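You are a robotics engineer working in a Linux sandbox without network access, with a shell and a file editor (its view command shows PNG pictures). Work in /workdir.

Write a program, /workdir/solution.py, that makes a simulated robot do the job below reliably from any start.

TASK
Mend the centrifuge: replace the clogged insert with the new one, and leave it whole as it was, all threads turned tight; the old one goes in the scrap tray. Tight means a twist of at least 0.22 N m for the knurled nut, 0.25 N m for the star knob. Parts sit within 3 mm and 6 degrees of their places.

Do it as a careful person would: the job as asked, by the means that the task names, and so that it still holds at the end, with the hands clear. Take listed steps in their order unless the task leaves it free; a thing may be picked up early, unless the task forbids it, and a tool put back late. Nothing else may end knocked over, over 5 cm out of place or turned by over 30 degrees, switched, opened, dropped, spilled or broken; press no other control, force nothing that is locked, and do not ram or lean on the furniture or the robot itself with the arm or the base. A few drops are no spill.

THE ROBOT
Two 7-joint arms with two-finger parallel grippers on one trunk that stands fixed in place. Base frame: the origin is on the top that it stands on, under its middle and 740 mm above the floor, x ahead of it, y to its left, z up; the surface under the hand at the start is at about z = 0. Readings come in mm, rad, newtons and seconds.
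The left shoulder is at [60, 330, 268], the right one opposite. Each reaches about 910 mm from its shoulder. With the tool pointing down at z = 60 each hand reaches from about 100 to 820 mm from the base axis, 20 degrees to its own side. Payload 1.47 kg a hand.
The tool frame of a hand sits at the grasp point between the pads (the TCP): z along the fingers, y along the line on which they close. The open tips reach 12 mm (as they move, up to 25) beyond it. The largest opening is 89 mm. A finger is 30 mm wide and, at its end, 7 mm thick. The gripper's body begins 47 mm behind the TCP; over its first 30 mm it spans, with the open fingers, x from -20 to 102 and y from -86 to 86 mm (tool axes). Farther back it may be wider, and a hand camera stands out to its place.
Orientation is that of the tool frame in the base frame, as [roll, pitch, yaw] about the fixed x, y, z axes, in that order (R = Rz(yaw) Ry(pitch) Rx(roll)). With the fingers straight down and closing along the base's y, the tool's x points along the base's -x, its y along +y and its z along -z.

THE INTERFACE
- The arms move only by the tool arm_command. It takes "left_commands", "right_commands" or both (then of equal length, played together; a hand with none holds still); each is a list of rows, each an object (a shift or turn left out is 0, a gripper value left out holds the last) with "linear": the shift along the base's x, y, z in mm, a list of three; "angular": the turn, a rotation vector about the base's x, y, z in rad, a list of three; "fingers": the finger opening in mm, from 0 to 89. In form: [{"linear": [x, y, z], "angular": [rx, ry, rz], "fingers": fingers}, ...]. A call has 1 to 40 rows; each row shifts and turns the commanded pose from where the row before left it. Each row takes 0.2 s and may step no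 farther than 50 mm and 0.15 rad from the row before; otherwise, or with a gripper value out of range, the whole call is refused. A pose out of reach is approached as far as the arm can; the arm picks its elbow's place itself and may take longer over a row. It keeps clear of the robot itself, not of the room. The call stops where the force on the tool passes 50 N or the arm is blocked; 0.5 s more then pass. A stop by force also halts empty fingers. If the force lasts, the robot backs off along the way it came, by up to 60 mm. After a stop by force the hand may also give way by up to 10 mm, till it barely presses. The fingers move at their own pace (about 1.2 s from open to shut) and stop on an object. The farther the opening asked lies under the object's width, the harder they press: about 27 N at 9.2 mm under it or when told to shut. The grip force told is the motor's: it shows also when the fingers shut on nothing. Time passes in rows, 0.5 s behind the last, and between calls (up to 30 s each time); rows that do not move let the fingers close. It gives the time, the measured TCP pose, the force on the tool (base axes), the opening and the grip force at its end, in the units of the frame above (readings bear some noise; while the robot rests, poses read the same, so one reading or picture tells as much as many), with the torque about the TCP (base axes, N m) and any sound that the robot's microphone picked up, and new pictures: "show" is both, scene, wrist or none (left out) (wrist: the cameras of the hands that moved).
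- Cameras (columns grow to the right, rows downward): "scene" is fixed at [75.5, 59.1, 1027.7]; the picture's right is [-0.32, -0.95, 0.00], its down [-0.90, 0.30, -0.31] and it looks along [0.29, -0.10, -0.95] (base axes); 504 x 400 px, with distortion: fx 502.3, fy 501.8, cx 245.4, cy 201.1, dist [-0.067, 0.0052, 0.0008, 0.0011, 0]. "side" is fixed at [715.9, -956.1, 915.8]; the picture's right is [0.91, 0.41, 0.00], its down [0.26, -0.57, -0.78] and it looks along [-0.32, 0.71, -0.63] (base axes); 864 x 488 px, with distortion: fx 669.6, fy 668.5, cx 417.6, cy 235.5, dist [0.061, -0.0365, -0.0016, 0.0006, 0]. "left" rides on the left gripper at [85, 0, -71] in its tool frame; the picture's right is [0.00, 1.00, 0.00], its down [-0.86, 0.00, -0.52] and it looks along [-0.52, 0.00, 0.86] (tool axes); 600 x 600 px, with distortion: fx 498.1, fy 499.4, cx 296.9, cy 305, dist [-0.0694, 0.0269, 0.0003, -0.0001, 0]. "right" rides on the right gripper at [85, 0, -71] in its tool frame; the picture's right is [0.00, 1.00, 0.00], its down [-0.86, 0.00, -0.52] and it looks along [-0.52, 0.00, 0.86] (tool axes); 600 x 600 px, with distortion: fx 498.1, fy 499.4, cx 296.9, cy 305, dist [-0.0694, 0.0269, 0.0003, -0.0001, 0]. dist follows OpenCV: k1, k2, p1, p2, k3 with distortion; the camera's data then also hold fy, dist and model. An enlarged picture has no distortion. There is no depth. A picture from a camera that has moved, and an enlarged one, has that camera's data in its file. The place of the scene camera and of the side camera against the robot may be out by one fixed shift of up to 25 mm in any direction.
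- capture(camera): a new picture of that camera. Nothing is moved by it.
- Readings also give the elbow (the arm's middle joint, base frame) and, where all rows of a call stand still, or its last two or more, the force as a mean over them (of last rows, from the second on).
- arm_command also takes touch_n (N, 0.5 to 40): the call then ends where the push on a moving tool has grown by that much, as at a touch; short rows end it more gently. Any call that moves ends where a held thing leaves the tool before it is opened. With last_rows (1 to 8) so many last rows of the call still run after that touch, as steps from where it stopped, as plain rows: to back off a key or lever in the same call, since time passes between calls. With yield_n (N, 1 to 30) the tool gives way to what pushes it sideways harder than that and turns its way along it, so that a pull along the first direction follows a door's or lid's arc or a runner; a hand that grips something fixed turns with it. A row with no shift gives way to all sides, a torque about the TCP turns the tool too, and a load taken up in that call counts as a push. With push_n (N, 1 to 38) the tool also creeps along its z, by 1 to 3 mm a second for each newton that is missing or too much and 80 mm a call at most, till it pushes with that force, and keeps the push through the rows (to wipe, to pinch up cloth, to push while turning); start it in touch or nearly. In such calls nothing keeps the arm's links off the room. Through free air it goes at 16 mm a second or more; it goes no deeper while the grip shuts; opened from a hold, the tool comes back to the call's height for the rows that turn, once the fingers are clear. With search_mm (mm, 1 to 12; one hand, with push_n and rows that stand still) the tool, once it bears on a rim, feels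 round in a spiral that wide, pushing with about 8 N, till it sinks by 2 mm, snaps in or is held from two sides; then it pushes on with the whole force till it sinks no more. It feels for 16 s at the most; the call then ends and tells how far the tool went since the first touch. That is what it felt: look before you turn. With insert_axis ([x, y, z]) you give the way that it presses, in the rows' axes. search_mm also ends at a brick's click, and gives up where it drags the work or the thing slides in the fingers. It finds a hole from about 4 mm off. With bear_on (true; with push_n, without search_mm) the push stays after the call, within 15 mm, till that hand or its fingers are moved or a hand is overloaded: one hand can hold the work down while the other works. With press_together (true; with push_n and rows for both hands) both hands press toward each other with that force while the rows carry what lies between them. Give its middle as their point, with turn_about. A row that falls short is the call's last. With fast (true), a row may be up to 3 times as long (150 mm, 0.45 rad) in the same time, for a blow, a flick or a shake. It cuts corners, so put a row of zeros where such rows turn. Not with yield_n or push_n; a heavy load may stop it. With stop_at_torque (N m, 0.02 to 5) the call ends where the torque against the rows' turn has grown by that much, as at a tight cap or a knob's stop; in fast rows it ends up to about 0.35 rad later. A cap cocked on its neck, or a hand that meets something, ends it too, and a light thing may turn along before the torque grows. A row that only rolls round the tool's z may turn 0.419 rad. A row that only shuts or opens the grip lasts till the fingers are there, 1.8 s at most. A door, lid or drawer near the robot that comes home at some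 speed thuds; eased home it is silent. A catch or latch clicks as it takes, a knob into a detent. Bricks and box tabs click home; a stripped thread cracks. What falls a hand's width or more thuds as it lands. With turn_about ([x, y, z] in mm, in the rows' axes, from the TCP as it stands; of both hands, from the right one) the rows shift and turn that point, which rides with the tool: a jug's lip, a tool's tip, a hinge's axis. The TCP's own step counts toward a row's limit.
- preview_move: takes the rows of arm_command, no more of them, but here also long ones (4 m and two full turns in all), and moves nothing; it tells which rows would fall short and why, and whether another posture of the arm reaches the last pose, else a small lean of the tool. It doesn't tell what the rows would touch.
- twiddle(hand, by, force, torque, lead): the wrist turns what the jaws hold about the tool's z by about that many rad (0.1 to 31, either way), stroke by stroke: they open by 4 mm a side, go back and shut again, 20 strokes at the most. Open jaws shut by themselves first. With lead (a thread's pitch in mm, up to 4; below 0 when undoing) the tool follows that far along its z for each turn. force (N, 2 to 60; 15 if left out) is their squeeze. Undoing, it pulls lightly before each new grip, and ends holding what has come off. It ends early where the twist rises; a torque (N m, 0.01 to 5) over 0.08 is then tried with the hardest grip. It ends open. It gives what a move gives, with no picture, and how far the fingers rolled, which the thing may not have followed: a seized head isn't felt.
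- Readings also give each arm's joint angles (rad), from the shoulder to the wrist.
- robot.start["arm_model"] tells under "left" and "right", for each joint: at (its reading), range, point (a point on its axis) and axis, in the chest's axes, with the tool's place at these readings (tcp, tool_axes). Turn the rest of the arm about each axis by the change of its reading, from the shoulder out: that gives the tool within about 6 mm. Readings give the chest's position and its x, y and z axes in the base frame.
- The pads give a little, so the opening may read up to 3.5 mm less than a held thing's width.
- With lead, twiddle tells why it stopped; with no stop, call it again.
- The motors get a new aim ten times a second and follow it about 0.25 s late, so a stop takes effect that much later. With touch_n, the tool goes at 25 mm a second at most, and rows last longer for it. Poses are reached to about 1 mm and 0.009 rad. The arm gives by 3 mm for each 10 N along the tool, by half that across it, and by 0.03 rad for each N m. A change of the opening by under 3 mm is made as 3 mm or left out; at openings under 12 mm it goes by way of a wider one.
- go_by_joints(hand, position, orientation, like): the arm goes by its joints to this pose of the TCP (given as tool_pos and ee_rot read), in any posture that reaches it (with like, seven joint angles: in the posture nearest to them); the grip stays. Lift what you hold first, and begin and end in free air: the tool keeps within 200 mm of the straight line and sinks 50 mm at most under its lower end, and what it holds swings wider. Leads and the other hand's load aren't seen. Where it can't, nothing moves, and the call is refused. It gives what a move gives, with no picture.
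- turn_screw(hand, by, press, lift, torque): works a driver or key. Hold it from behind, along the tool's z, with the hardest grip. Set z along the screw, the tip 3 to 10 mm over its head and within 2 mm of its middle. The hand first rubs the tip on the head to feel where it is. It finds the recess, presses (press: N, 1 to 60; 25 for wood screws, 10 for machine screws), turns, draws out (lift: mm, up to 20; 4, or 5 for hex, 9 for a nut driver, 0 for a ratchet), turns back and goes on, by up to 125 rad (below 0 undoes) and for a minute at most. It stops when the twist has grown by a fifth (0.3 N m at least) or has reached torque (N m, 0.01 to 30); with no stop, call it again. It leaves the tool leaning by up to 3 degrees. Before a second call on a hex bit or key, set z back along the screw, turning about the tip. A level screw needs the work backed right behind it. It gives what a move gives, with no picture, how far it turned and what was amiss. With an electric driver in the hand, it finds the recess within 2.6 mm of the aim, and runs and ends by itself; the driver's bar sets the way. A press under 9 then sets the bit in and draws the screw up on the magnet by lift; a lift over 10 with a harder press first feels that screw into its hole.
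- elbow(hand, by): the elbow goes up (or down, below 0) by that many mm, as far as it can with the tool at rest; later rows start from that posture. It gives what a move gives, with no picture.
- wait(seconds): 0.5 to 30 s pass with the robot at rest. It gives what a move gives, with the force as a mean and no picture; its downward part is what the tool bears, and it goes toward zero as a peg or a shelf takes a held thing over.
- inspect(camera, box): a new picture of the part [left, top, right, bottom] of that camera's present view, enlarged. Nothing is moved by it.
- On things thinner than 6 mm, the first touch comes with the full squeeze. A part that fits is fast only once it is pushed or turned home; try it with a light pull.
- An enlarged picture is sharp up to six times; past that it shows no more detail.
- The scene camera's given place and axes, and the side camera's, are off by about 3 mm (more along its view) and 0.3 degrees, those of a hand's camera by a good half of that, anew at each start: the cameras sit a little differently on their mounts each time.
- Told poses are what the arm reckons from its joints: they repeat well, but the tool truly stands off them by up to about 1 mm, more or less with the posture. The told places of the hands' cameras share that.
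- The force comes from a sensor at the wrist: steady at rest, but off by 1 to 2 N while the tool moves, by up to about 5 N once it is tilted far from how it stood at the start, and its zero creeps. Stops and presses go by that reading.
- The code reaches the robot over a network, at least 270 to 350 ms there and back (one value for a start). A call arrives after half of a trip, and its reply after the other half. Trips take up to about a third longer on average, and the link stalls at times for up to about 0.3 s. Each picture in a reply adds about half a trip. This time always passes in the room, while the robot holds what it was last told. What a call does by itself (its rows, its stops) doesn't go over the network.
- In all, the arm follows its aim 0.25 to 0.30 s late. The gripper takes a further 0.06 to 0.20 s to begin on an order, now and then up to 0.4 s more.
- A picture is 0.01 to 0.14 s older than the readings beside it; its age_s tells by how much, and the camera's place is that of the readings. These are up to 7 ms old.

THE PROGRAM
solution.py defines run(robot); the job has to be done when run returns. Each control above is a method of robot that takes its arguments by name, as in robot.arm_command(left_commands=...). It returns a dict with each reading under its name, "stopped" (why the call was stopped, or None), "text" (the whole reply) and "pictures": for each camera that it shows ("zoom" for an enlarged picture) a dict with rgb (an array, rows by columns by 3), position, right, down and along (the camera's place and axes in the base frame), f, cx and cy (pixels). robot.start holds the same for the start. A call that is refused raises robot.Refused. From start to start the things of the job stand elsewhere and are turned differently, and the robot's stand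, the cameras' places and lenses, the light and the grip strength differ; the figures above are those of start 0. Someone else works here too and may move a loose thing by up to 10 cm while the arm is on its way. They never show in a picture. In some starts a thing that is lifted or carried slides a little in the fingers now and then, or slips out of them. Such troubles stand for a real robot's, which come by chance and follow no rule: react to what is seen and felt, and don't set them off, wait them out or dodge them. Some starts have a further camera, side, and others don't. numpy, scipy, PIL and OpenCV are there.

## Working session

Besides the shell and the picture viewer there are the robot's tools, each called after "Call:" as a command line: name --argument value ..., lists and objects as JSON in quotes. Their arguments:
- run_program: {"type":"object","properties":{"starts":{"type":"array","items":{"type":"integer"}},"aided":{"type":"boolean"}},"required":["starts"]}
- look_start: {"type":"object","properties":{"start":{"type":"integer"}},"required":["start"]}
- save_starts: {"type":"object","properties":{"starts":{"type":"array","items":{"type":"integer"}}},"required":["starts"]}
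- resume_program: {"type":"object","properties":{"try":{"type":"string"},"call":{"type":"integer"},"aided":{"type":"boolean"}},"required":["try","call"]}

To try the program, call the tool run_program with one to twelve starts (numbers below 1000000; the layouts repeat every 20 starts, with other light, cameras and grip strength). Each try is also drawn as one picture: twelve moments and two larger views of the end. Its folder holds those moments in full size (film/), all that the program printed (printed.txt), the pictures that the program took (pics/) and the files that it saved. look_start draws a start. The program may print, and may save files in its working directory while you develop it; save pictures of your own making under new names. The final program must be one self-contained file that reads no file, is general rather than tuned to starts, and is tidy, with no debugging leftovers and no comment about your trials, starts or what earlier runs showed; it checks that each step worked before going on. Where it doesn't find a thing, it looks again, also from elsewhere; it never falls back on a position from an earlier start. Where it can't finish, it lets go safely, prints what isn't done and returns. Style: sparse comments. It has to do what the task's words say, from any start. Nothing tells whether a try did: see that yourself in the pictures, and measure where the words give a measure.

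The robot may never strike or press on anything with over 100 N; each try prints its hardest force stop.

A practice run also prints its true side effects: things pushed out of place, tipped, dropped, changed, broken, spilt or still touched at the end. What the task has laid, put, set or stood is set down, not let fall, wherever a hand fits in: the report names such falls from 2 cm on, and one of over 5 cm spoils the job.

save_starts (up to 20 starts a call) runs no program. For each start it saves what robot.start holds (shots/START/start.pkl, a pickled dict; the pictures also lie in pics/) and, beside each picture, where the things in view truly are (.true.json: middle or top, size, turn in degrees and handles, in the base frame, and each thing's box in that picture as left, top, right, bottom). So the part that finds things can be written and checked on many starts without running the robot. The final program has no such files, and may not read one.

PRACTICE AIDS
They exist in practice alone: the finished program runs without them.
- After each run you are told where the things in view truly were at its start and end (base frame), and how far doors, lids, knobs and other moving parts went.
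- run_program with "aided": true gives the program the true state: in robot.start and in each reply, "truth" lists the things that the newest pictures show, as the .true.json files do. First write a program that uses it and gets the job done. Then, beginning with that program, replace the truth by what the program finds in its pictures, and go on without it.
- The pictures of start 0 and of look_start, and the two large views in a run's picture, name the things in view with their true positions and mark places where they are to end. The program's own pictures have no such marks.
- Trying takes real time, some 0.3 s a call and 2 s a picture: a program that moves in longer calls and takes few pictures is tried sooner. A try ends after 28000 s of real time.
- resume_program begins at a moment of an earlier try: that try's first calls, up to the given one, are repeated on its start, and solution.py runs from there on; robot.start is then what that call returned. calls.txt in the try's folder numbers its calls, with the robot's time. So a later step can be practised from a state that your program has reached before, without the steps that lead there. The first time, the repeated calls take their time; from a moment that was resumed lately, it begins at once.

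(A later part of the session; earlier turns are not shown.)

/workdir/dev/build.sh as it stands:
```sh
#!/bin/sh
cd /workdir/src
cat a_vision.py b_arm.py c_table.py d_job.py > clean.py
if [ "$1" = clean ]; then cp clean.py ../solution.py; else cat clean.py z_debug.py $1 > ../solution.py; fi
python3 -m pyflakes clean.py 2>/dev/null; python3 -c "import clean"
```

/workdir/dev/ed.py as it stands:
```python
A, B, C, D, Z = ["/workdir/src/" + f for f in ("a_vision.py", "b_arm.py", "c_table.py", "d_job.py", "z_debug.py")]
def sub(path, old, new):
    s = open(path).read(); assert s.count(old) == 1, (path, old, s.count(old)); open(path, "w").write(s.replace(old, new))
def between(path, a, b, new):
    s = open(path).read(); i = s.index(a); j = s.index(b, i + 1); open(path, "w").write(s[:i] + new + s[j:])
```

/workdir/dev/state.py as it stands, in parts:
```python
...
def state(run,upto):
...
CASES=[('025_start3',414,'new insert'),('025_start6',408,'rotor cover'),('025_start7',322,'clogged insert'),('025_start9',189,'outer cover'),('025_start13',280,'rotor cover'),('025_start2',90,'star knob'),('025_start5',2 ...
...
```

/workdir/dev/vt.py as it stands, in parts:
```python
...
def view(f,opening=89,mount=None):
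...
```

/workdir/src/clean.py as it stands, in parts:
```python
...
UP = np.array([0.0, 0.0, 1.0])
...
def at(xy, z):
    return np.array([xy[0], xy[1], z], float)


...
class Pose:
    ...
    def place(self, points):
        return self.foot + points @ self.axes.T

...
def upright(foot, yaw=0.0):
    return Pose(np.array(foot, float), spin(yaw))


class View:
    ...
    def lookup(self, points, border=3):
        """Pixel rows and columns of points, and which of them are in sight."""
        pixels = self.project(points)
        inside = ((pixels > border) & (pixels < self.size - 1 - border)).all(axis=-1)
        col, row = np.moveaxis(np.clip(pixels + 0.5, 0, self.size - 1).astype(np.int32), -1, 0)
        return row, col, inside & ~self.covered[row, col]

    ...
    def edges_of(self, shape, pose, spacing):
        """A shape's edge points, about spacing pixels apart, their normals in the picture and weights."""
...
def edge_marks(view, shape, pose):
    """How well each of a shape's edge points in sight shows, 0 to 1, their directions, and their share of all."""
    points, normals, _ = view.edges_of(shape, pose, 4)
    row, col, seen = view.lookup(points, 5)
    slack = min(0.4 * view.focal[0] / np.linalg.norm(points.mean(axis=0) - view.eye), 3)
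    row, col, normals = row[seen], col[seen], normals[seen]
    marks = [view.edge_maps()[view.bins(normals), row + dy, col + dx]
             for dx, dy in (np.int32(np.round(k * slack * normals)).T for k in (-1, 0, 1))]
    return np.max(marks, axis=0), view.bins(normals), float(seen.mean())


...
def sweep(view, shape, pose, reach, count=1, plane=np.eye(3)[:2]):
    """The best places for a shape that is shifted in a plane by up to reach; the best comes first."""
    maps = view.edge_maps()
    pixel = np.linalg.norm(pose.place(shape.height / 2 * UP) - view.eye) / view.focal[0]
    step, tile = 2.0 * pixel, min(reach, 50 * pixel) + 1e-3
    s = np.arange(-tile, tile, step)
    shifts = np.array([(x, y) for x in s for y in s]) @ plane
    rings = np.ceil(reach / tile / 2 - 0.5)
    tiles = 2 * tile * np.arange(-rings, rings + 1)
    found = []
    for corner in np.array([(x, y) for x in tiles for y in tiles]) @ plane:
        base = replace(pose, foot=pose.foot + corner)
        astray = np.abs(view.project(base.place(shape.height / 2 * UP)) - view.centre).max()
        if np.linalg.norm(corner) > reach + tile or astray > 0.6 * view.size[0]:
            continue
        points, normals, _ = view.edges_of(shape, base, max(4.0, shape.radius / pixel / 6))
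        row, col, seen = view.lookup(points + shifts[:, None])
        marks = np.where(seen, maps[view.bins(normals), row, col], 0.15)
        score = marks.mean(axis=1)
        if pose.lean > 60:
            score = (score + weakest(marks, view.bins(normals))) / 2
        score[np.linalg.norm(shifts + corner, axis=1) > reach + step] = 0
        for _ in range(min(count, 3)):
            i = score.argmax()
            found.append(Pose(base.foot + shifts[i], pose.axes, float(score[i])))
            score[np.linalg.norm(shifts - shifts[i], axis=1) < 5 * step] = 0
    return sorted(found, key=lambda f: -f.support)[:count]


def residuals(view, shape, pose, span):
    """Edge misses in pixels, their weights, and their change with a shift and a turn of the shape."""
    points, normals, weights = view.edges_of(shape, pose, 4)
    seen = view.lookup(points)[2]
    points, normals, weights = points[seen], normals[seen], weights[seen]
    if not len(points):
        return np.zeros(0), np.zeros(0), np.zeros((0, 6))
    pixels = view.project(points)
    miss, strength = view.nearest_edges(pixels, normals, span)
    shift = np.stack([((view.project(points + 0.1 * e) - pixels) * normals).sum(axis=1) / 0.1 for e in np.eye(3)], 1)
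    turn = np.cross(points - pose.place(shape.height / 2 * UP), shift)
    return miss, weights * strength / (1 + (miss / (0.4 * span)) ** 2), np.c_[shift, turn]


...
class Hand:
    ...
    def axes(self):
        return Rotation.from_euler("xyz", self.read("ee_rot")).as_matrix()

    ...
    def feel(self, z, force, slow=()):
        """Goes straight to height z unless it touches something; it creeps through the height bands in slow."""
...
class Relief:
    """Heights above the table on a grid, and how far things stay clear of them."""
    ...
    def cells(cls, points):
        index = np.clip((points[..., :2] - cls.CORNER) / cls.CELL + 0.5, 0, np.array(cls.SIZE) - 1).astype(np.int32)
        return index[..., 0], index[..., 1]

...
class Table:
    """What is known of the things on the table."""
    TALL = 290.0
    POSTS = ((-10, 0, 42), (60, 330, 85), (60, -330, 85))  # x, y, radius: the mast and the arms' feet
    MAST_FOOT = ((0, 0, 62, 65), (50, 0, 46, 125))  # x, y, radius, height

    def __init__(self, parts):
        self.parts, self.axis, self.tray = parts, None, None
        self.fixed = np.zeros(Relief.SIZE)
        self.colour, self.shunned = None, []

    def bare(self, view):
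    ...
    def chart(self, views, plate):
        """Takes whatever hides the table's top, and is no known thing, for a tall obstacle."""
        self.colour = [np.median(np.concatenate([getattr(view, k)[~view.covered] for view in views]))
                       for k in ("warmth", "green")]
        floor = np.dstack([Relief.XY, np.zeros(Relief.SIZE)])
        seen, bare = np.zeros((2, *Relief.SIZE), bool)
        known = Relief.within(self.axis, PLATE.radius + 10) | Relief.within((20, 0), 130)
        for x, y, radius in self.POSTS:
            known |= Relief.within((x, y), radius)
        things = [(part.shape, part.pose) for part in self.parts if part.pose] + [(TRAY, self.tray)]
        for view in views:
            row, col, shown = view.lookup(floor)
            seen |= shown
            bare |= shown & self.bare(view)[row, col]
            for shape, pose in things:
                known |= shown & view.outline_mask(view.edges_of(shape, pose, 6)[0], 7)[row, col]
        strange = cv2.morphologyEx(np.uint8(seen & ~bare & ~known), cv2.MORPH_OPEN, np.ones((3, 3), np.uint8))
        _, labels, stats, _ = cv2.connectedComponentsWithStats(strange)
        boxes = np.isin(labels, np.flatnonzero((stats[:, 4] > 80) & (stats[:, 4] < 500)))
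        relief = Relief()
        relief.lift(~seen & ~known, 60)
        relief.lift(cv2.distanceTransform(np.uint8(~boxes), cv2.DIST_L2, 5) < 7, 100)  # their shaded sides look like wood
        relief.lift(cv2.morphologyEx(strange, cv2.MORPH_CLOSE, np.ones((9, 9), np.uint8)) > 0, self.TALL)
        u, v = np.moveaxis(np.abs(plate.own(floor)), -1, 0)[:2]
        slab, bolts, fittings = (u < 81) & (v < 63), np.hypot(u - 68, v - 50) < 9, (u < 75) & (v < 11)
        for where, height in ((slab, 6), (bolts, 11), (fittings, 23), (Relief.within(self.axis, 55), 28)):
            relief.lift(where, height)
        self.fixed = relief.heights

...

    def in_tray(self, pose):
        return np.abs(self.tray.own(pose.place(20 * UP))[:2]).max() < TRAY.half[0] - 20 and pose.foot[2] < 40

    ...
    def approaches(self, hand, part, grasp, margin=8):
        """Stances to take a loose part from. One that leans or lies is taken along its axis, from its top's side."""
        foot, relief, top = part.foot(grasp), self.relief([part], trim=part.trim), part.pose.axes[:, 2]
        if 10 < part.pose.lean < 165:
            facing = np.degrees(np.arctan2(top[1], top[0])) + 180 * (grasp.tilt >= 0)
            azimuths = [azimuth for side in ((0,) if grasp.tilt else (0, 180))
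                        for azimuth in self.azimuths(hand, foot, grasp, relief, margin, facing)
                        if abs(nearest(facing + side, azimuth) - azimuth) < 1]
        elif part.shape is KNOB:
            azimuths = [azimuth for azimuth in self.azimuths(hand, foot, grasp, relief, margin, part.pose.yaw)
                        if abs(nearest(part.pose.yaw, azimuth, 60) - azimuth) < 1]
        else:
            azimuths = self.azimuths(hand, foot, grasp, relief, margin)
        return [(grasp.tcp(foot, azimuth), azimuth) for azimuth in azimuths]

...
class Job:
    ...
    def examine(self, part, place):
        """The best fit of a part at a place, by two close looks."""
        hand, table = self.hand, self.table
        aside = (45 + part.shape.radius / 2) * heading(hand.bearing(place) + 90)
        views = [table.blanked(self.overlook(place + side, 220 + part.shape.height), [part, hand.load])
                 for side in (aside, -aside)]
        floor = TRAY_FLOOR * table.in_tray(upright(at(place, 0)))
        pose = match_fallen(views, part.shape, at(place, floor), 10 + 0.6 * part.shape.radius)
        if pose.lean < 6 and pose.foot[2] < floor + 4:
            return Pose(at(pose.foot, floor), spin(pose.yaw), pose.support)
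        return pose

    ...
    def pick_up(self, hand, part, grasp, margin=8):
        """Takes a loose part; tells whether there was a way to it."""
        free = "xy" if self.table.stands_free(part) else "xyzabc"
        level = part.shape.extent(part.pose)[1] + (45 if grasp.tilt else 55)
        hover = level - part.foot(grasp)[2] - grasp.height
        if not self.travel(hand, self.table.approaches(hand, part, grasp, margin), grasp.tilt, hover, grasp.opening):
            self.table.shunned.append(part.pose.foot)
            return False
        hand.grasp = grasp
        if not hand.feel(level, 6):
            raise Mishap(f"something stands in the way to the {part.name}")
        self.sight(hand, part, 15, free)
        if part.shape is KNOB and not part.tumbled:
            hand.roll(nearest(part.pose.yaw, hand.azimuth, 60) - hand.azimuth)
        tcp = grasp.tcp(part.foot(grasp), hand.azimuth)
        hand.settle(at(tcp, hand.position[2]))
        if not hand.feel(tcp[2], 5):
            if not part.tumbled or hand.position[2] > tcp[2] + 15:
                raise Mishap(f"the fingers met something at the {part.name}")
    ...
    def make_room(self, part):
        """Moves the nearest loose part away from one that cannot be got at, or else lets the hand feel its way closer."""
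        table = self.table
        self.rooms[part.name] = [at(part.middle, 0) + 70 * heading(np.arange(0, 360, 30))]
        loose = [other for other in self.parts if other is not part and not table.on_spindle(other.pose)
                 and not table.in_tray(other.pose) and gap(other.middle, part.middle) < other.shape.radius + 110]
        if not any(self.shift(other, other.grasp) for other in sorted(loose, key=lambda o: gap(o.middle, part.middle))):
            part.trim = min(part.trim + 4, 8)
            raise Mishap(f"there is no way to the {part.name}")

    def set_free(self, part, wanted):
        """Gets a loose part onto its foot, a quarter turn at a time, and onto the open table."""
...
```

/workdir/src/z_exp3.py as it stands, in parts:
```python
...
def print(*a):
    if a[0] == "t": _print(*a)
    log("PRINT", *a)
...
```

Call:
run_program --starts '[20,21,22,23,24,25,26,30,47,48,49,52]' --aided true

```text
start 20: the program ran to its end; ended at 939 s after 458 calls; force stops 0; side effects: none; picture: runs/027_start20/film.png
truly, at the start (base frame, mm): new insert middle [356.0, 94.0, 27.0], turned 122.0 degrees; outer cover middle [370.0, -50.0, 99.0], turned -90.0 degrees; star knob middle [370.0, -50.0, 180.0], turned -90.0 degrees; scrap tray top [283.0, -279.0, 4.0], turned -51.0 degrees; scrap tray middle [283.0, -279.0, 15.0], turned -51.0 degrees; leaflet middle [618.0, 104.0, 133.0], turned -73.0 degrees
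truly, at the end (base frame, mm): new insert middle [370.0, -49.0, 67.0], turned 140.0 degrees; rotor cover middle [294.0, -506.0, 42.0], turned -125.0 degrees; outer cover middle [495.0, -234.0, 71.0], turned -119.0 degrees; knurled nut middle [425.0, -375.0, 7.0], turned -32.0 degrees; star knob middle [175.0, 75.0, 11.0], turned 75.0 degrees; clogged insert middle [296.0, -285.0, 31.0], turned 87.0 degrees; scrap tray top [295.0, -287.0, 4.0], turned -55.0 degrees; leaflet middle [618.0, 104.0, 133.0], turned -73.0 degrees; scrap tray middle [295.0, -287.0, 15.0], turned -55.0 degrees
t 939.1

start 21: the program ran to its end; ended at 695 s after 339 calls; force stops 0; side effects: none; picture: runs/027_start21/film.png
truly, at the start (base frame, mm): new insert middle [206.0, 212.0, 27.0], turned -10.0 degrees; outer cover middle [370.0, 50.0, 99.0], turned -90.0 degrees; star knob middle [370.0, 50.0, 180.0], turned -90.0 degrees; scrap tray top [391.0, -257.0, 4.0], turned -90.0 degrees; scrap tray middle [391.0, -257.0, 15.0], turned -90.0 degrees; leaflet middle [562.0, 333.0, 133.0], turned -81.0 degrees
truly, at the end (base frame, mm): new insert middle [370.0, 50.0, 67.0], turned 26.0 degrees; separator cone middle [223.0, -56.0, 11.0], turned -89.0 degrees; rotor cover middle [500.0, -425.0, 42.0], turned -153.0 degrees; thrust collar middle [223.0, 2.0, 6.0], turned -86.0 degrees; outer cover middle [600.0, -175.0, 71.0], turned -125.0 degrees; knurled nut middle [266.0, 23.0, 7.0], turned 139.0 degrees; star knob middle [525.0, -51.0, 11.0], turned -29.0 degrees; clogged insert middle [394.0, -257.0, 31.0], turned -145.0 degrees; scrap tray top [391.0, -257.0, 4.0], turned -90.0 degrees; leaflet middle [562.0, 333.0, 133.0], turned -81.0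 degrees; scrap tray middle [391.0, -257.0, 15.0], turned -90.0 degrees
t 694.5

start 22: the program ran to its end; ended at 1288 s after 658 calls; force stops 0; side effects: spin insert old was dropped, not set down; picture: runs/027_start22/film.png
truly, at the start (base frame, mm): new insert middle [216.0, 128.0, 27.0], turned -12.0 degrees; outer cover middle [320.0, 100.0, 99.0], turned -90.0 degrees; star knob middle [320.0, 100.0, 180.0], turned -90.0 degrees; scrap tray top [166.0, -114.0, 4.0], turned -94.0 degrees; leaflet middle [528.0, 419.0, 133.0], turned -86.0 degrees
truly, at the end (base frame, mm): new insert middle [320.0, 100.0, 67.0], turned -43.0 degrees; separator cone middle [601.0, -76.0, 11.0], turned 87.0 degrees; rotor cover middle [476.0, -175.0, 42.0], turned -113.0 degrees; outer cover middle [325.0, -350.0, 71.0], turned -152.0 degrees; star knob middle [175.0, 50.0, 11.0], turned 178.0 degrees; clogged insert middle [288.0, -77.0, 30.0], turned 51.0 degrees; scrap tray top [166.0, -114.0, 4.0], turned -94.0 degrees; scrap tray middle [166.0, -114.0, 15.0], turned -94.0 degrees; leaflet middle [528.0, 419.0, 133.0], turned -86.0 degrees
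t 1288.2

start 23: the program ran to its end; ended at 961 s after 455 calls; force stops 0; side effects: none; picture: runs/027_start23/film.png
truly, at the start (base frame, mm): new insert middle [325.0, 173.0, 27.0], turned -113.0 degrees; outer cover middle [220.0, 100.0, 99.0], turned -90.0 degrees; star knob middle [220.0, 100.0, 180.0], turned -90.0 degrees; scrap tray top [170.0, -140.0, 4.0], turned -105.0 degrees; leaflet middle [504.0, 252.0, 133.0], turned -93.0 degrees
truly, at the end (base frame, mm): new insert middle [220.0, 100.0, 67.0], turned -22.0 degrees; separator cone middle [384.0, -101.0, 11.0], turned 1.0 degrees; rotor cover middle [550.0, -51.0, 42.0], turned 106.0 degrees; outer cover middle [326.0, -375.0, 71.0], turned -169.0 degrees; knurled nut middle [250.0, 251.0, 7.0], turned 39.0 degrees; star knob middle [482.0, -116.0, 11.0], turned 65.0 degrees; clogged insert middle [172.0, -142.0, 31.0], turned -88.0 degrees; scrap tray top [170.0, -140.0, 4.0], turned -105.0 degrees; scrap tray middle [170.0, -140.0, 15.0], turned -105.0 degrees; leaflet middle [504.0, 252.0, 133.0], turned -93.0 degrees
t 960.5

start 24: the program ran to its end; ended at 1682 s after 795 calls; force stops 0; side effects: none; picture: runs/027_start24/film.png
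truly, at the start (base frame, mm): new insert middle [411.0, 277.0, 27.0], turned -63.0 degrees; outer cover middle [370.0, 150.0, 99.0], turned -90.0 degrees; star knob middle [370.0, 150.0, 180.0], turned -90.0 degrees; scrap tray top [193.0, -173.0, 4.0], turned -58.0 degrees
truly, at the end (base frame, mm): new insert middle [370.0, 150.0, 67.0], turned -65.0 degrees; separator cone middle [327.0, -34.0, 11.0], turned -39.0 degrees; thrust collar middle [423.0, -70.0, 6.0], turned -108.0 degrees; outer cover middle [200.0, 24.0, 71.0], turned -78.0 degrees; knurled nut middle [225.0, 174.0, 7.0], turned 5.0 degrees; star knob middle [85.0, -107.0, 21.0], turned -127.0 degrees; clogged insert middle [194.0, -173.0, 31.0], turned 178.0 degrees; scrap tray top [193.0, -173.0, 4.0], turned -58.0 degrees; leaflet middle [610.0, 280.0, 133.0], turned -87.0 degrees; scrap tray middle [193.0, -173.0, 15.0], turned -58.0 degrees
t 1682.0

start 25: the program ran to its end; ended at 974 s after 476 calls; force stops 0; side effects: none; picture: runs/027_start25/film.png
truly, at the start (base frame, mm): new insert middle [344.0, 223.0, 27.0], turned -112.0 degrees; outer cover middle [370.0, 50.0, 99.0], turned -90.0 degrees; star knob middle [370.0, 50.0, 180.0], turned -90.0 degrees; scrap tray top [275.0, -177.0, 4.0], turned -63.0 degrees; scrap tray middle [275.0, -177.0, 15.0], turned -63.0 degrees
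truly, at the end (base frame, mm): new insert middle [370.0, 50.0, 67.0], turned -153.0 degrees; separator cone middle [174.0, 100.0, 11.0], turned -96.0 degrees; rotor cover middle [399.0, -353.0, 42.0], turned -167.0 degrees; thrust collar middle [254.0, 16.0, 6.0], turned -85.0 degrees; outer cover middle [576.0, -50.0, 71.0], turned -112.0 degrees; knurled nut middle [541.0, -212.0, 7.0], turned -22.0 degrees; star knob middle [429.0, -122.0, 11.0], turned -64.0 degrees; clogged insert middle [279.0, -180.0, 31.0], turned -132.0 degrees; scrap tray top [275.0, -177.0, 4.0], turned -63.0 degrees; scrap tray middle [275.0, -177.0, 15.0], turned -63.0 degrees; leaflet middle [656.0, 334.0, 133.0], turned -92.0 degrees
t 974.1

start 26: the program ran to its end; ended at 1004 s after 516 calls; force stops 0; side effects: none; picture: runs/027_start26/film.png
truly, at the start (base frame, mm): new insert middle [207.0, 267.0, 27.0], turned -108.0 degrees; outer cover middle [320.0, 100.0, 99.0], turned -90.0 degrees; star knob middle [320.0, 100.0, 180.0], turned -90.0 degrees; scrap tray top [317.0, -233.0, 4.0], turned -109.0 degrees; leaflet middle [582.0, 223.0, 133.0], turned -89.0 degrees
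truly, at the end (base frame, mm): new insert middle [319.0, 100.0, 67.0], turned -98.0 degrees; separator cone middle [377.0, -99.0, 11.0], turned -144.0 degrees; rotor cover middle [627.0, -125.0, 42.0], turned -159.0 degrees; thrust collar middle [176.0, 101.0, 6.0], turned -59.0 degrees; outer cover middle [477.0, -334.0, 71.0], turned 53.0 degrees; knurled nut middle [215.0, -39.0, 7.0], turned 67.0 degrees; star knob middle [486.0, -142.0, 11.0], turned 61.0 degrees; clogged insert middle [320.0, -235.0, 31.0], turned 66.0 degrees; scrap tray top [317.0, -233.0, 4.0], turned -109.0 degrees; leaflet middle [584.0, 224.0, 133.0], turned -89.0 degrees; scrap tray middle [317.0, -233.0, 15.0], turned -109.0 degrees
t 1003.4

start 30: the program ran to its end; ended at 782 s after 372 calls; force stops 0; side effects: none; picture: runs/027_start30/film.png
truly, at the start (base frame, mm): new insert middle [240.0, 353.0, 27.0], turned 111.0 degrees; outer cover middle [370.0, 150.0, 99.0], turned -90.0 degrees; star knob middle [370.0, 150.0, 180.0], turned -90.0 degrees; scrap tray top [207.0, -172.0, 4.0], turned -112.0 degrees; scrap tray middle [207.0, -172.0, 15.0], turned -112.0 degrees
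truly, at the end (base frame, mm): new insert middle [370.0, 150.0, 67.0], turned 126.0 degrees; separator cone middle [376.0, -75.0, 11.0], turned 117.0 degrees; rotor cover middle [376.0, -202.0, 42.0], turned 61.0 degrees; thrust collar middle [289.0, 154.0, 6.0], turned -80.0 degrees; outer cover middle [501.0, -275.0, 71.0], turned -140.0 degrees; knurled nut middle [331.0, 25.0, 7.0], turned 75.0 degrees; star knob middle [500.0, -75.0, 11.0], turned 150.0 degrees; clogged insert middle [206.0, -171.0, 31.0], turned -45.0 degrees; scrap tray top [207.0, -172.0, 4.0], turned -112.0 degrees; leaflet middle [615.0, 297.0, 133.0], turned -93.0 degrees; scrap tray middle [207.0, -172.0, 15.0], turned -112.0 degrees
t 782.0

start 47: the program ran to its end; ended at 936 s after 453 calls; force stops 0; side effects: none; picture: runs/027_start47/film.png
truly, at the start (base frame, mm): new insert middle [182.0, 80.0, 27.0], turned -126.0 degrees; outer cover middle [320.0, -50.0, 99.0], turned -90.0 degrees; star knob middle [320.0, -50.0, 180.0], turned -90.0 degrees; scrap tray top [225.0, -388.0, 4.0], turned -114.0 degrees; scrap tray middle [225.0, -388.0, 15.0], turned -114.0 degrees; leaflet middle [531.0, 244.0, 133.0], turned -85.0 degrees
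truly, at the end (base frame, mm): new insert middle [321.0, -50.0, 67.0], turned -165.0 degrees; separator cone middle [352.0, -223.0, 11.0], turned 122.0 degrees; rotor cover middle [425.0, -424.0, 42.0], turned -152.0 degrees; thrust collar middle [190.0, -51.0, 6.0], turned -72.0 degrees; outer cover middle [514.0, -251.0, 71.0], turned 89.0 degrees; knurled nut middle [326.0, 127.0, 7.0], turned 12.0 degrees; star knob middle [479.0, -104.0, 11.0], turned 144.0 degrees; clogged insert middle [220.0, -406.0, 31.0], turned 11.0 degrees; leaflet middle [531.0, 244.0, 133.0], turned -85.0 degrees; scrap tray middle [220.0, -406.0, 15.0], turned -118.0 degrees
solution.py:384: RuntimeWarning: Mean of empty slice.
  score = marks.mean(axis=1)
  ret = um.true_divide(
t 936.1

start 48: the program ran to its end; ended at 1631 s after 875 calls; force stops 0; side effects: spin sleeve on the floor; picture: runs/027_start48/film.png
truly, at the start (base frame, mm): new insert middle [204.0, 110.0, 27.0], turned -2.0 degrees; outer cover middle [370.0, -100.0, 99.0], turned -90.0 degrees; star knob middle [370.0, -100.0, 180.0], turned -90.0 degrees; scrap tray top [218.0, -439.0, 4.0], turned -74.0 degrees; leaflet middle [568.0, 159.0, 133.0], turned -91.0 degrees
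truly, at the end (base frame, mm): new insert middle [370.0, -100.0, 67.0], turned 10.0 degrees; separator cone middle [200.0, -100.0, 11.0], turned -83.0 degrees; rotor cover middle [426.0, -450.0, 42.0], turned -137.0 degrees; outer cover middle [552.0, -224.0, 71.0], turned -114.0 degrees; knurled nut middle [326.0, 100.0, 7.0], turned -4.0 degrees; star knob middle [406.0, -299.0, 11.0], turned -8.0 degrees; clogged insert middle [217.0, -440.0, 31.0], turned 86.0 degrees; scrap tray top [218.0, -439.0, 4.0], turned -74.0 degrees; leaflet middle [568.0, 159.0, 133.0], turned -91.0 degrees; scrap tray middle [218.0, -439.0, 15.0], turned -74.0 degrees
t 1630.7

start 49: the program ran to its end; ended at 859 s after 408 calls; force stops 0; side effects: none; picture: runs/027_start49/film.png
truly, at the start (base frame, mm): new insert middle [273.0, 214.0, 27.0], turned 60.0 degrees; outer cover middle [370.0, 0.0, 99.0], turned -90.0 degrees; star knob middle [370.0, 0.0, 180.0], turned -90.0 degrees; scrap tray top [314.0, -299.0, 4.0], turned -114.0 degrees; scrap tray middle [314.0, -299.0, 15.0], turned -114.0 degrees; leaflet middle [628.0, 268.0, 133.0], turned -96.0 degrees
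truly, at the end (base frame, mm): new insert middle [370.0, 0.0, 67.0], turned 94.0 degrees; separator cone middle [176.0, -25.0, 11.0], turned 83.0 degrees; rotor cover middle [474.0, -400.0, 42.0], turned -146.0 degrees; thrust collar middle [225.0, 75.0, 6.0], turned -75.0 degrees; outer cover middle [519.0, -144.0, 71.0], turned -114.0 degrees; knurled nut middle [271.0, -62.0, 7.0], turned 121.0 degrees; star knob middle [449.0, -173.0, 11.0], turned -158.0 degrees; scrap tray top [316.0, -300.0, 4.0], turned -115.0 degrees; scrap tray middle [316.0, -300.0, 15.0], turned -115.0 degrees; leaflet middle [628.0, 268.0, 133.0], turned -96.0 degrees
t 859.3

start 52: the program ran to its end; ended at 1157 s after 560 calls; force stops 0; side effects: none; picture: runs/027_start52/film.png
truly, at the start (base frame, mm): new insert middle [162.0, -13.0, 27.0], turned -5.0 degrees; outer cover middle [270.0, -150.0, 99.0], turned -90.0 degrees; star knob middle [270.0, -150.0, 180.0], turned -90.0 degrees; scrap tray top [201.0, -467.0, 4.0], turned -78.0 degrees; leaflet middle [544.0, -20.0, 133.0], turned -91.0 degrees; rotor liner box middle [560.0, -570.0, 35.0], turned -76.0 degrees
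truly, at the end (base frame, mm): new insert middle [271.0, -150.0, 67.0], turned 149.0 degrees; separator cone middle [350.0, -326.0, 11.0], turned -115.0 degrees; rotor cover middle [376.0, -600.0, 42.0], turned -171.0 degrees; thrust collar middle [344.0, -3.0, 6.0], turned 42.0 degrees; outer cover middle [250.0, 149.0, 71.0], turned -62.0 degrees; star knob middle [424.0, -426.0, 11.0], turned 30.0 degrees; clogged insert middle [202.0, -471.0, 31.0], turned 129.0 degrees; scrap tray top [201.0, -473.0, 4.0], turned -81.0 degrees; leaflet middle [550.0, -18.0, 133.0], turned -90.0 degrees; scrap tray middle [201.0, -473.0, 15.0], turned -81.0 degrees
t 1157.1
```

```bash
cd /workdir/runs; for d in 027_start*; do echo "$d drops $(grep -c ' DROP [a-z]' $d/log.txt) prints $(grep -c PRINT $d/log.txt): $(grep 'FAILED\|Traceback\|Error' $d/log.txt | cut -c1-100 | tr '\n' ';')"; done; for s in 22 24 48; do echo == $s; grep "PRINT\|DROP [a-z]\|TELL found\|FAILED\|make_room\|TELL spindle" 027_start$s/log.txt | grep -v "PRINT DROP" | cut -c1-140; done
```

```text
027_start20 drops 5 prints 7: 
027_start21 drops 5 prints 7: 
027_start22 drops 5 prints 20: 1183 #606 FAILED clogged insert there is no way to the clogged insert;
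027_start23 drops 4 prints 10: 
027_start24 drops 5 prints 19: 519 #245 FAILED star knob the star knob is lost;
027_start25 drops 5 prints 9: 
027_start26 drops 5 prints 12: 
027_start30 drops 5 prints 7: 
027_start47 drops 5 prints 9: 
027_start48 drops 5 prints 9: 960 #562 FAILED thrust collar the thrust collar is lost;
027_start49 drops 5 prints 9: 
027_start52 drops 5 prints 10: 
== 22
183 #78 DROP star knob P([367.01, -114.77, 28.1] y61 l0 s0.00)
211 #93 TELL found star knob est [371.0, -110.0, 11.0] l0 s0.76 true ([370.0, -110.0, 11.0], 0)
244 #109 DROP outer cover P([401.0, -168.66, 40.7] y-63 l0 s0.00)
263 #124 TELL found outer cover est [367.0, -111.0, 70.0] l0 s0.92 true ([367.0, -112.0, 71.0], 0)
473 #220 DROP rotor cover P([475.61, -248.94, 30.4] y-63 l0 s0.00)
494 #234 TELL found rotor cover est [477.0, -175.0, 42.0] l0 s0.83 true ([476.0, -175.0, 42.0], 0)
571 #264 DROP clogged insert P([308.37, 5.01, 135.51] y-28 l0 s0.00)
594 #278 TELL spindle clogged insert est [322.0, 101.0, 64.0] l0 s0.36 true ([288.0, -77.0, 30.0], 141)
618 #291 TELL found clogged insert est [288.0, -76.0, 29.0] l141 s0.71 true ([288.0, -77.0, 30.0], 141)
625 #295 > make_room clogged insert
662 #314 > make_room clogged insert
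662 #314 ! make_room there is no way to the clogged insert
662 #314 PRINT there is no way to the clogged insert; looking again
696 #334 TELL found clogged insert est [288.0, -76.0, 28.0] l141 s0.72 true ([288.0, -77.0, 30.0], 141)
703 #338 > make_room clogged insert
703 #338 ! make_room there is no way to the clogged insert
703 #338 PRINT there is no way to the clogged insert; looking again
738 #359 TELL found clogged insert est [288.0, -76.0, 29.0] l141 s0.72 true ([288.0, -77.0, 30.0], 141)
746 #363 > make_room clogged insert
746 #363 ! make_room there is no way to the clogged insert
746 #363 PRINT there is no way to the clogged insert; looking again
781 #384 TELL found clogged insert est [288.0, -76.0, 29.0] l141 s0.71 true ([288.0, -77.0, 30.0], 141)
790 #388 > make_room clogged insert
790 #388 ! make_room there is no way to the clogged insert
790 #388 PRINT there is no way to the clogged insert; looking again
818 #405 TELL found clogged insert est [288.0, -76.0, 29.0] l141 s0.69 true ([288.0, -77.0, 30.0], 141)
826 #409 > make_room clogged insert
826 #409 ! make_room there is no way to the clogged insert
826 #409 PRINT there is no way to the clogged insert; looking again
861 #430 TELL found clogged insert est [288.0, -76.0, 29.0] l141 s0.73 true ([288.0, -77.0, 30.0], 141)
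868 #434 > make_room clogged insert
868 #434 ! make_room there is no way to the clogged insert
868 #434 PRINT there is no way to the clogged insert; looking again
895 #451 TELL found clogged insert est [288.0, -76.0, 29.0] l141 s0.72 true ([288.0, -77.0, 30.0], 141)
902 #455 > make_room clogged insert
902 #455 ! make_room there is no way to the clogged insert
902 #455 PRINT there is no way to the clogged insert; looking again
942 #476 TELL found clogged insert est [288.0, -76.0, 29.0] l141 s0.72 true ([288.0, -77.0, 30.0], 141)
949 #480 > make_room clogged insert
949 #480 ! make_room there is no way to the clogged insert
949 #480 PRINT there is no way to the clogged insert; looking again
990 #502 TELL found clogged insert est [288.0, -76.0, 28.0] l141 s0.72 true ([288.0, -77.0, 30.0], 141)
997 #506 > make_room clogged insert
997 #506 ! make_room there is no way to the clogged insert
997 #506 PRINT there is no way to the clogged insert; looking again
1037 #527 TELL found clogged insert est [288.0, -76.0, 29.0] l141 s0.74 true ([288.0, -77.0, 30.0], 141)
1044 #531 > make_room clogged insert
1044 #531 ! make_room there is no way to the clogged insert
1044 #531 PRINT there is no way to the clogged insert; looking again
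1083 #552 TELL found clogged insert est [288.0, -76.0, 29.0] l141 s0.74 true ([288.0, -77.0, 30.0], 141)
1090 #556 > make_room clogged insert
1090 #556 ! make_room there is no way to the clogged insert
1090 #556 PRINT there is no way to the clogged insert; looking again
1130 #577 TELL found clogged insert est [288.0, -76.0, 29.0] l141 s0.73 true ([288.0, -77.0, 30.0], 141)
1137 #581 > make_room clogged insert
1137 #581 ! make_room there is no way to the clogged insert
1137 #581 PRINT there is no way to the clogged insert; looking again
1176 #602 TELL found clogged insert est [288.0, -76.0, 29.0] l141 s0.72 true ([288.0, -77.0, 30.0], 141)
1183 #606 > make_room clogged insert
1183 #606 ! make_room there is no way to the clogged insert
1183 #606 PRINT there is no way to the clogged insert; looking again
1183 #606 FAILED clogged insert there is no way to the clogged insert
1209 #619 DROP new insert P([149.86, 149.42, 29.9] y-52 l0 s0.00)
1230 #633 TELL found new insert est [166.0, 155.0, 27.0] l0 s0.96 true ([166.0, 154.0, 27.0], 0)
1288 #658 PRINT The centrifuge is mended.
1288 #658 PRINT t 1288.2
== 24
182 #80 DROP star knob P([276.88, 83.94, 77.11] y161 l1 s0.00)
229 #105 TELL found star knob est [85.0, -105.0, 23.0] l89 s0.63 true ([85.0, -107.0, 21.0], 90)
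239 #110 > make_room star knob
239 #110 ! make_room there is no way to the star knob
239 #110 PRINT there is no way to the star knob; looking again
290 #136 TELL found star knob est [85.0, -105.0, 22.0] l89 s0.62 true ([85.0, -107.0, 21.0], 90)
300 #141 > make_room star knob
300 #141 ! make_room there is no way to the star knob
300 #141 PRINT there is no way to the star knob; looking again
307 #146 PRINT no view of the table can be reached; looking again
317 #151 PRINT no view of the table can be reached; looking again
371 #176 TELL found star knob est [85.0, -105.0, 22.0] l89 s0.62 true ([85.0, -107.0, 21.0], 90)
380 #180 > make_room star knob
380 #180 ! make_room there is no way to the star knob
380 #180 PRINT there is no way to the star knob; looking again
443 #211 TELL spindle star knob est [382.0, 147.0, 186.0] l41 s0.20 true ([85.0, -107.0, 21.0], 90)
519 #245 FAILED star knob the star knob is lost
576 #270 DROP thrust collar P([425.0, -74.84, 29.4] y-52 l0 s0.00)
596 #284 TELL found thrust collar est [425.0, -68.0, 6.0] l0 s0.87 true ([423.0, -70.0, 6.0], 0)
773 #360 DROP separator cone P([413.15, 77.72, 112.49] y-22 l0 s0.00)
788 #370 TELL spindle separator cone est [360.0, 161.0, 178.0] l39 s0.19 true ([368.0, 47.0, 11.0], 180)
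810 #383 TELL found separator cone est [370.0, 48.0, 12.0] l179 s0.93 true ([368.0, 47.0, 11.0], 180)
877 #404 PRINT the separator cone is not where it was; looking again
900 #418 TELL found separator cone est [354.0, -30.0, 12.0] l179 s0.96 true ([352.0, -31.0, 11.0], 180)
942 #437 PRINT the separator cone is not where it was; looking again
966 #452 TELL found separator cone est [352.0, -28.0, 12.0] l179 s0.96 true ([350.0, -29.0, 11.0], 180)
1007 #472 PRINT the separator cone is not where it was; looking again
1027 #486 TELL found separator cone est [384.0, -1.0, 13.0] l179 s0.96 true ([382.0, -2.0, 11.0], 180)
1046 #494 PRINT the separator cone is not where it was; looking again
1068 #508 TELL found separator cone est [482.0, -18.0, 12.0] l178 s0.96 true ([480.0, -19.0, 11.0], 180)
1132 #529 PRINT the separator cone is not where it was; looking again
1157 #545 TELL found separator cone est [354.0, -65.0, 12.0] l179 s0.97 true ([352.0, -66.0, 11.0], 180)
1199 #564 PRINT the separator cone is not where it was; looking again
1221 #578 TELL found separator cone est [515.0, -123.0, 12.0] l179 s0.92 true ([513.0, -123.0, 11.0], 180)
1258 #597 PRINT the separator cone is not where it was; looking again
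1282 #613 TELL found separator cone est [510.0, -123.0, 12.0] l179 s0.93 true ([508.0, -123.0, 11.0], 180)
1396 #662 DROP clogged insert P([313.61, -91.7, 87.71] y-15 l0 s0.00)
1420 #678 TELL found clogged insert est [389.0, -93.0, 36.0] l18 s0.84 true ([385.0, -94.0, 33.0], 12)
1536 #736 DROP new insert P([395.66, 261.04, 38.09] y125 l24 s0.00)
1558 #750 TELL found new insert est [411.0, 254.0, 33.0] l14 s0.93 true ([409.0, 252.0, 33.0], 13)
1682 #794 PRINT The centrifuge is mended.
1682 #794 PRINT t 1682.0
== 48
191 #86 DROP star knob P([376.07, -272.91, 27.9] y92 l0 s0.00)
216 #100 TELL found star knob est [394.0, -268.0, 11.0] l0 s0.77 true ([394.0, -267.0, 11.0], 0)
274 #131 DROP thrust collar P([351.82, 5.86, 95.8] y-19 l0 s0.00)
357 #187 TELL spindle thrust collar est [371.0, -101.0, 141.0] l0 s0.36 true None
405 #220 TELL found thrust collar est [366.0, -160.0, 17.0] l89 s0.60 true None
412 #224 > make_room thrust collar
442 #240 > make_room thrust collar
470 #256 > make_room thrust collar
497 #271 > make_room thrust collar
525 #287 PRINT the thrust collar does not stand; looking again
618 #349 TELL spindle thrust collar est [372.0, -100.0, 141.0] l0 s0.42 true None
666 #382 TELL found thrust collar est [366.0, -160.0, 15.0] l89 s0.57 true None
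672 #386 > make_room thrust collar
701 #401 > make_room thrust collar
730 #418 > make_room thrust collar
758 #433 > make_room thrust collar
787 #450 PRINT the thrust collar does not stand; looking again
891 #520 TELL spindle thrust collar est [369.0, -100.0, 139.0] l0 s0.30 true None
960 #562 FAILED thrust collar the thrust collar is lost
1103 #621 DROP rotor cover P([417.86, -269.57, 40.3] y-55 l0 s0.00)
1124 #636 TELL found rotor cover est [395.0, -223.0, 42.0] l0 s0.85 true ([395.0, -223.0, 42.0], 0)
1221 #685 DROP clogged insert P([384.25, -199.25, 64.67] y-34 l26 s0.00)
1300 #725 TELL spindle clogged insert est [399.0, -102.0, 156.0] l10 s0.23 true ([475.0, -295.0, 32.0], 90)
1361 #751 TELL found clogged insert est [475.0, -295.0, 31.0] l90 s0.51 true None
1387 #767 TELL found star knob est [405.0, -298.0, 11.0] l0 s0.73 true ([406.0, -299.0, 11.0], 0)
1387 #767 > make_room clogged insert
1528 #834 DROP new insert P([242.93, 77.92, 71.01] y-4 l0 s0.00)
1553 #850 TELL found new insert est [249.0, 112.0, 27.0] l0 s0.95 true ([249.0, 112.0, 27.0], 0)
1631 #875 PRINT The centrifuge is mended.
1631 #875 PRINT t 1630.7
```

```bash
cd /workdir/dev; cat state.py t38.py; grep -n "trim" ../src/*.py | grep -v clean.py | cut -c1-170; sed -n 384p ../runs/027_start47/solution.py; grep -n "PRINT\|DROP [a-z]" ../runs/027_start47/log.txt | cut -c1-120
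```

```text
from mock import *
import re
def state(run,upto):
    s=int(run.split('start')[1])%20
    r,j=make(s,'/workdir/runs/'+run); T=j.table; j.stow(j.helper); j.over_spindle(j.stack[0],T.axis,55); j.plan()
    P={p.name:p for p in j.parts}; last=None
    for l in open('/workdir/runs/%s/log.txt'%run):
        w=l.split()
        if len(w)<3 or not w[1].startswith('#'): continue
        if int(w[1][1:])>upto: break
        m=re.search(r'< (examine|find_on_spindle) (\D+?) (\[.*?\] )?= P\((\[.*?\]) y(\S+) l(\S+) s(\S+)\)',l)
        if m: last=(last or [])+[(np.array(eval(m.group(4))),float(m.group(5)),float(m.group(7)))]
        m=re.search(r'TELL (put|found) (\D+) est (\[.*?\]) l(\S+) s(\S+)',l)
        if m:
            p=P[m.group(2)]; c=np.array(eval(m.group(3))); lean=float(m.group(4))
            if m.group(1)=='put' or lean<3: p.pose=upright(c-p.shape.height/2*UP)
            else:
                foot,yaw,_=min(last,key=lambda e:abs(e[2]-float(m.group(5)))); z=unit(c-foot); x=unit(heading(yaw)-z*(heading(yaw)@z)+1e-6)
                p.pose=Pose(foot,np.c_[x,np.cross(z,x),z])
            last=None
        m=re.search(r'< find_tray = P\((\[.*?\]) y(\S+) ',l)
        if m: T.tray=upright(eval(m.group(1)),float(m.group(2)))
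    return r,j,P
def picture(j,part,extra=()):
    h=j.table.relief().heights; im=cv2.applyColorMap(np.uint8(np.clip(np.sqrt(h)*14,0,255)),cv2.COLORMAP_VIRIDIS)[...,::-1].copy()
    c=Relief.cells(part.pose.foot); t=Relief.cells(part.pose.place(part.shape.height*UP)); cv2.line(im,(int(c[1]),int(c[0])),(int(t[1]),int(t[0])),(255,0,0)); im[t[0]-1:t[0]+2,t[1]-1:t[1]+2]=255
    return cv2.resize(im[30:230,30:310][::-1,::-1],None,fx=1.6,fy=1.6,interpolation=cv2.INTER_NEAREST)
CASES=[('025_start3',414,'new insert'),('025_start6',408,'rotor cover'),('025_start7',322,'clogged insert'),('025_start9',189,'outer cover'),('025_start13',280,'rotor cover'),('025_start2',90,'star knob'),('025_start5',261,'rotor cover'),('025_start16',314,'separator cone'),('025_start16',671,'clogged insert')]
if __name__=='__main__':
    ims=[]
    for run,n,name in CASES:
        r,j,P=state(run,n); p=P[name]; T=j.table; ims.append(picture(j,p)); print(run,name,p.pose.axes[:,2].round(2))
        for hand in (j.hand,j.helper):
            print('  ',hand.side,[(g.tilt,len(T.approaches(hand,p,g,4)),len(T.azimuths(hand,p.foot(g),g,T.relief([p]),4)),len(T.azimuths(hand,p.foot(g),g,Relief(),4)),len(j.spots(p,[(hand,g),(j.hand,p.grasp)],T.relief([p])))) for g in p.grasps()])
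    sheet(ims,3)
from state import *
for run,n,name in CASES:
    r,j,P=state(run,n); p=P[name]; out=[]
    sh=Job.shift
    def shift(part,w):
        ok=sh(j,part,w); out.append('%s:%s'%(part.name.split()[1],ok and '%s l%.0f'%(j.hand.grasp and j.hand.grasp.tilt,part.pose.lean))); return ok
    j.shift=shift
    for k in range(5):
        try: j.set_free(p,p.grasp); out.append('OK'); break
        except (Mishap,Failure) as e: out.append('!'+str(e)[:22])
    print(run,name,out)
../src/c_table.py:40:    trim: int = 0
../src/c_table.py:188:    def relief(self, skip=(), stray=0.0, spindle=True, posts=True, trim=0):
../src/c_table.py:189:        """stray widens the loose things, which someone may have moved; trim cuts cells off the vague obstacles."""
../src/c_table.py:190:        relief = Relief(np.where(self.fixed < 60, self.fixed, cv2.erode(self.fixed, np.ones((2 * trim + 1,) * 2))))
../src/c_table.py:290:        foot, relief, top = part.foot(grasp), self.relief([part], trim=part.trim), part.pose.axes[:, 2]
../src/d_job.py:373:        part.pose, part.trim = upright(at(pose.foot, floor), pose.yaw) if pose.lean < 60 else pose, 0
../src/d_job.py:561:            part.trim = min(part.trim + 4, 8)
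        score = marks.mean(axis=1)
99:195 #88 DROP star knob P([465.72, -117.51, 29.1] y151 l0 s0.00)
104:195 #88 PRINT DROP; looking again
143:248 #118 DROP outer cover P([426.02, -119.34, 106.2] y-47 l0 s0.00)
148:248 #118 PRINT DROP; looking again
204:328 #161 PRINT the outer cover has swung in the fingers; looking again
238:373 #178 PRINT the outer cover has swung in the fingers; looking again
270:411 #197 DROP thrust collar P([213.41, -80.01, 107.1] y-18 l0 s0.00)
275:411 #197 PRINT DROP; looking again
433:666 #313 DROP clogged insert P([344.09, -270.35, 70.41] y54 l45 s0.00)
437:666 #313 PRINT DROP; looking again
558:824 #400 DROP new insert P([284.01, 78.67, 135.42] y-100 l0 s0.00)
562:824 #400 PRINT DROP; looking again
642:936 #453 PRINT The centrifuge is mended.
644:936 #453 PRINT t 936.1
```

```bash
cd /workdir/dev; cat > /tmp/x.py <<'E'
from ed import *
sub(A,'''        row, col, seen = view.lookup(points + shifts[:, None])
''','''        if not len(points):
            continue
        row, col, seen = view.lookup(points + shifts[:, None])
''')
sub(A,'''    points, normals, _ = view.edges_of(shape, pose, 4)
    row, col, seen = view.lookup(points, 5)
''','''    points, normals, _ = view.edges_of(shape, pose, 4)
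    if not len(points):
        return np.zeros(0), np.zeros(0, int), 0.0
    row, col, seen = view.lookup(points, 5)
''')
sub(C,'''    trim: int = 0
''','''    setbacks: int = 0
''')
sub(C,'''        """Stances to take a loose part from. One that leans or lies is taken along its axis, from its top's side."""
        foot, relief, top = part.foot(grasp), self.relief([part], trim=part.trim), part.pose.axes[:, 2]
        if 10 < part.pose.lean < 165:
''','''        """Stances to take a loose part from: along its axis if it leans or lies. Setbacks loosen the demands."""
        foot, top = part.foot(grasp), part.pose.axes[:, 2]
        relief = self.relief([part], trim=4 * min(part.setbacks, 2))
        if 10 < part.pose.lean < 165 and part.setbacks < 3:
''')
sub(C,'''    TALL = 290.0
''','''    TALL, FITTING = 290.0, 23.0
''')
sub(C,'''(fittings, 23)''','''(fittings, self.FITTING)''')
sub(C,'''    def in_tray(self, pose):
''','''    def in_fitting(self, point):
        """The centrifuge's pipe caps look much like the collar."""
        return self.fixed[Relief.cells(point)] == self.FITTING and point[2] < self.FITTING

    def in_tray(self, pose):
''')
sub(D,'''        if pose.lean < 6 and pose.foot[2] < floor + 4:
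''','''        if table.in_fitting(pose.place(part.shape.height / 2 * UP)):
            return replace(pose, support=0.0)
        if pose.lean < 6 and pose.foot[2] < floor + 4:
''')
sub(D,'''        part.pose, part.trim = upright(at(pose.foot, floor), pose.yaw) if pose.lean < 60 else pose, 0
''','''        part.pose, part.setbacks = upright(at(pose.foot, floor), pose.yaw) if pose.lean < 60 else pose, 0
''')
sub(D,'''            part.trim = min(part.trim + 4, 8)
''','''            part.setbacks += 1
''')
sub(D,'''        hand.grasp = grasp
        if not hand.feel(level, 6):
''','''        hand.grasp, part.setbacks = grasp, min(part.setbacks, 2)
        if not hand.feel(level, 6):
''')
sub(D,'''        """Moves the nearest loose part away from one that cannot be got at, or else lets the hand feel its way closer."""
''','''        """Moves the nearest loose part away from one that cannot be got at."""
''')
E
PYTHONPATH=. python3 /tmp/x.py; ./build.sh; cat > t41.py <<'E'
from state import *
CASES[:]=[('027_start22',291,'clogged insert'),('027_start24',105,'star knob')]+CASES
for run,n,name in CASES:
    r,j,P=state(run,n); p=P[name]; out=[]
    sh=Job.shift
    def shift(part,w):
        ok=sh(j,part,w); out.append('%s:%s'%(part.name.split()[1],ok and '%s l%.0f'%(j.hand.grasp and j.hand.grasp.tilt,part.pose.lean))); return ok
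    j.shift=shift
    for k in range(6):
        try: j.set_free(p,p.grasp); out.append('OK'); break
        except (Mishap,Failure) as e: out.append('!'+str(e)[:12])
    print(run,name,*out)
r,j,P=state('027_start48',220); print(j.table.in_fitting(np.array([366,-160,17.])),j.table.in_fitting(np.array([340,-160,12.])))
E
python3 t41.py; awk 'length>120 {print FILENAME": "FNR": "length}' ../src/[a-d]_*.py
```

```text
027_start22 clogged insert insert:False knob:0 l0 insert:False !there is no  insert:False !there is no  insert:False !there is no  insert:-29.251258743051537 l90 insert:-58.0 l0 OK
027_start24 star knob knob:False !there is no  knob:False !there is no  knob:False !there is no  knob:False !there is no  knob:False !there is no  knob:False !there is no 
025_start3 new insert insert:False collar:0 l0 insert:False !there is no  insert:False !there is no  insert:-58.0 l0 OK
025_start6 rotor cover cover:False cover:0 l0 cover:0.34358345052976347 l90 cover:0.0 l90 cover:False nut:0 l0 !the rotor co cover:False !there is no  cover:-58.0 l0 OK
025_start7 clogged insert insert:False collar:False cover:0 l0 insert:45.0 l0 OK
025_start9 outer cover cover:False !there is no  cover:0.00807172779265386 l90 cover:-44.999999999999964 l0 OK
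025_start13 rotor cover cover:False !there is no  cover:False !there is no  cover:False !there is no  cover:45.0 l90 cover:-58.0 l0 OK
025_start2 star knob knob:False !there is no  knob:-45.07933399324631 l90 knob:-44.99999999999998 l0 OK
025_start5 rotor cover cover:False !there is no  cover:False !there is no  cover:-44.322002603875795 l0 OK
025_start16 separator cone cone:25.620556171161443 l0 OK
025_start16 clogged insert insert:False cover:0 l0 insert:-58.0 l0 OK
True False
../src/a_vision.py: 294: 123
../src/a_vision.py: 300: 121
../src/a_vision.py: 442: 125
../src/a_vision.py: 470: 122
../src/a_vision.py: 486: 126
../src/b_arm.py: 201: 125
../src/c_table.py: 117: 121
../src/c_table.py: 157: 122
../src/c_table.py: 212: 123
../src/c_table.py: 258: 123
../src/c_table.py: 338: 128
../src/d_job.py: 169: 121
../src/d_job.py: 178: 125
../src/d_job.py: 230: 121
```

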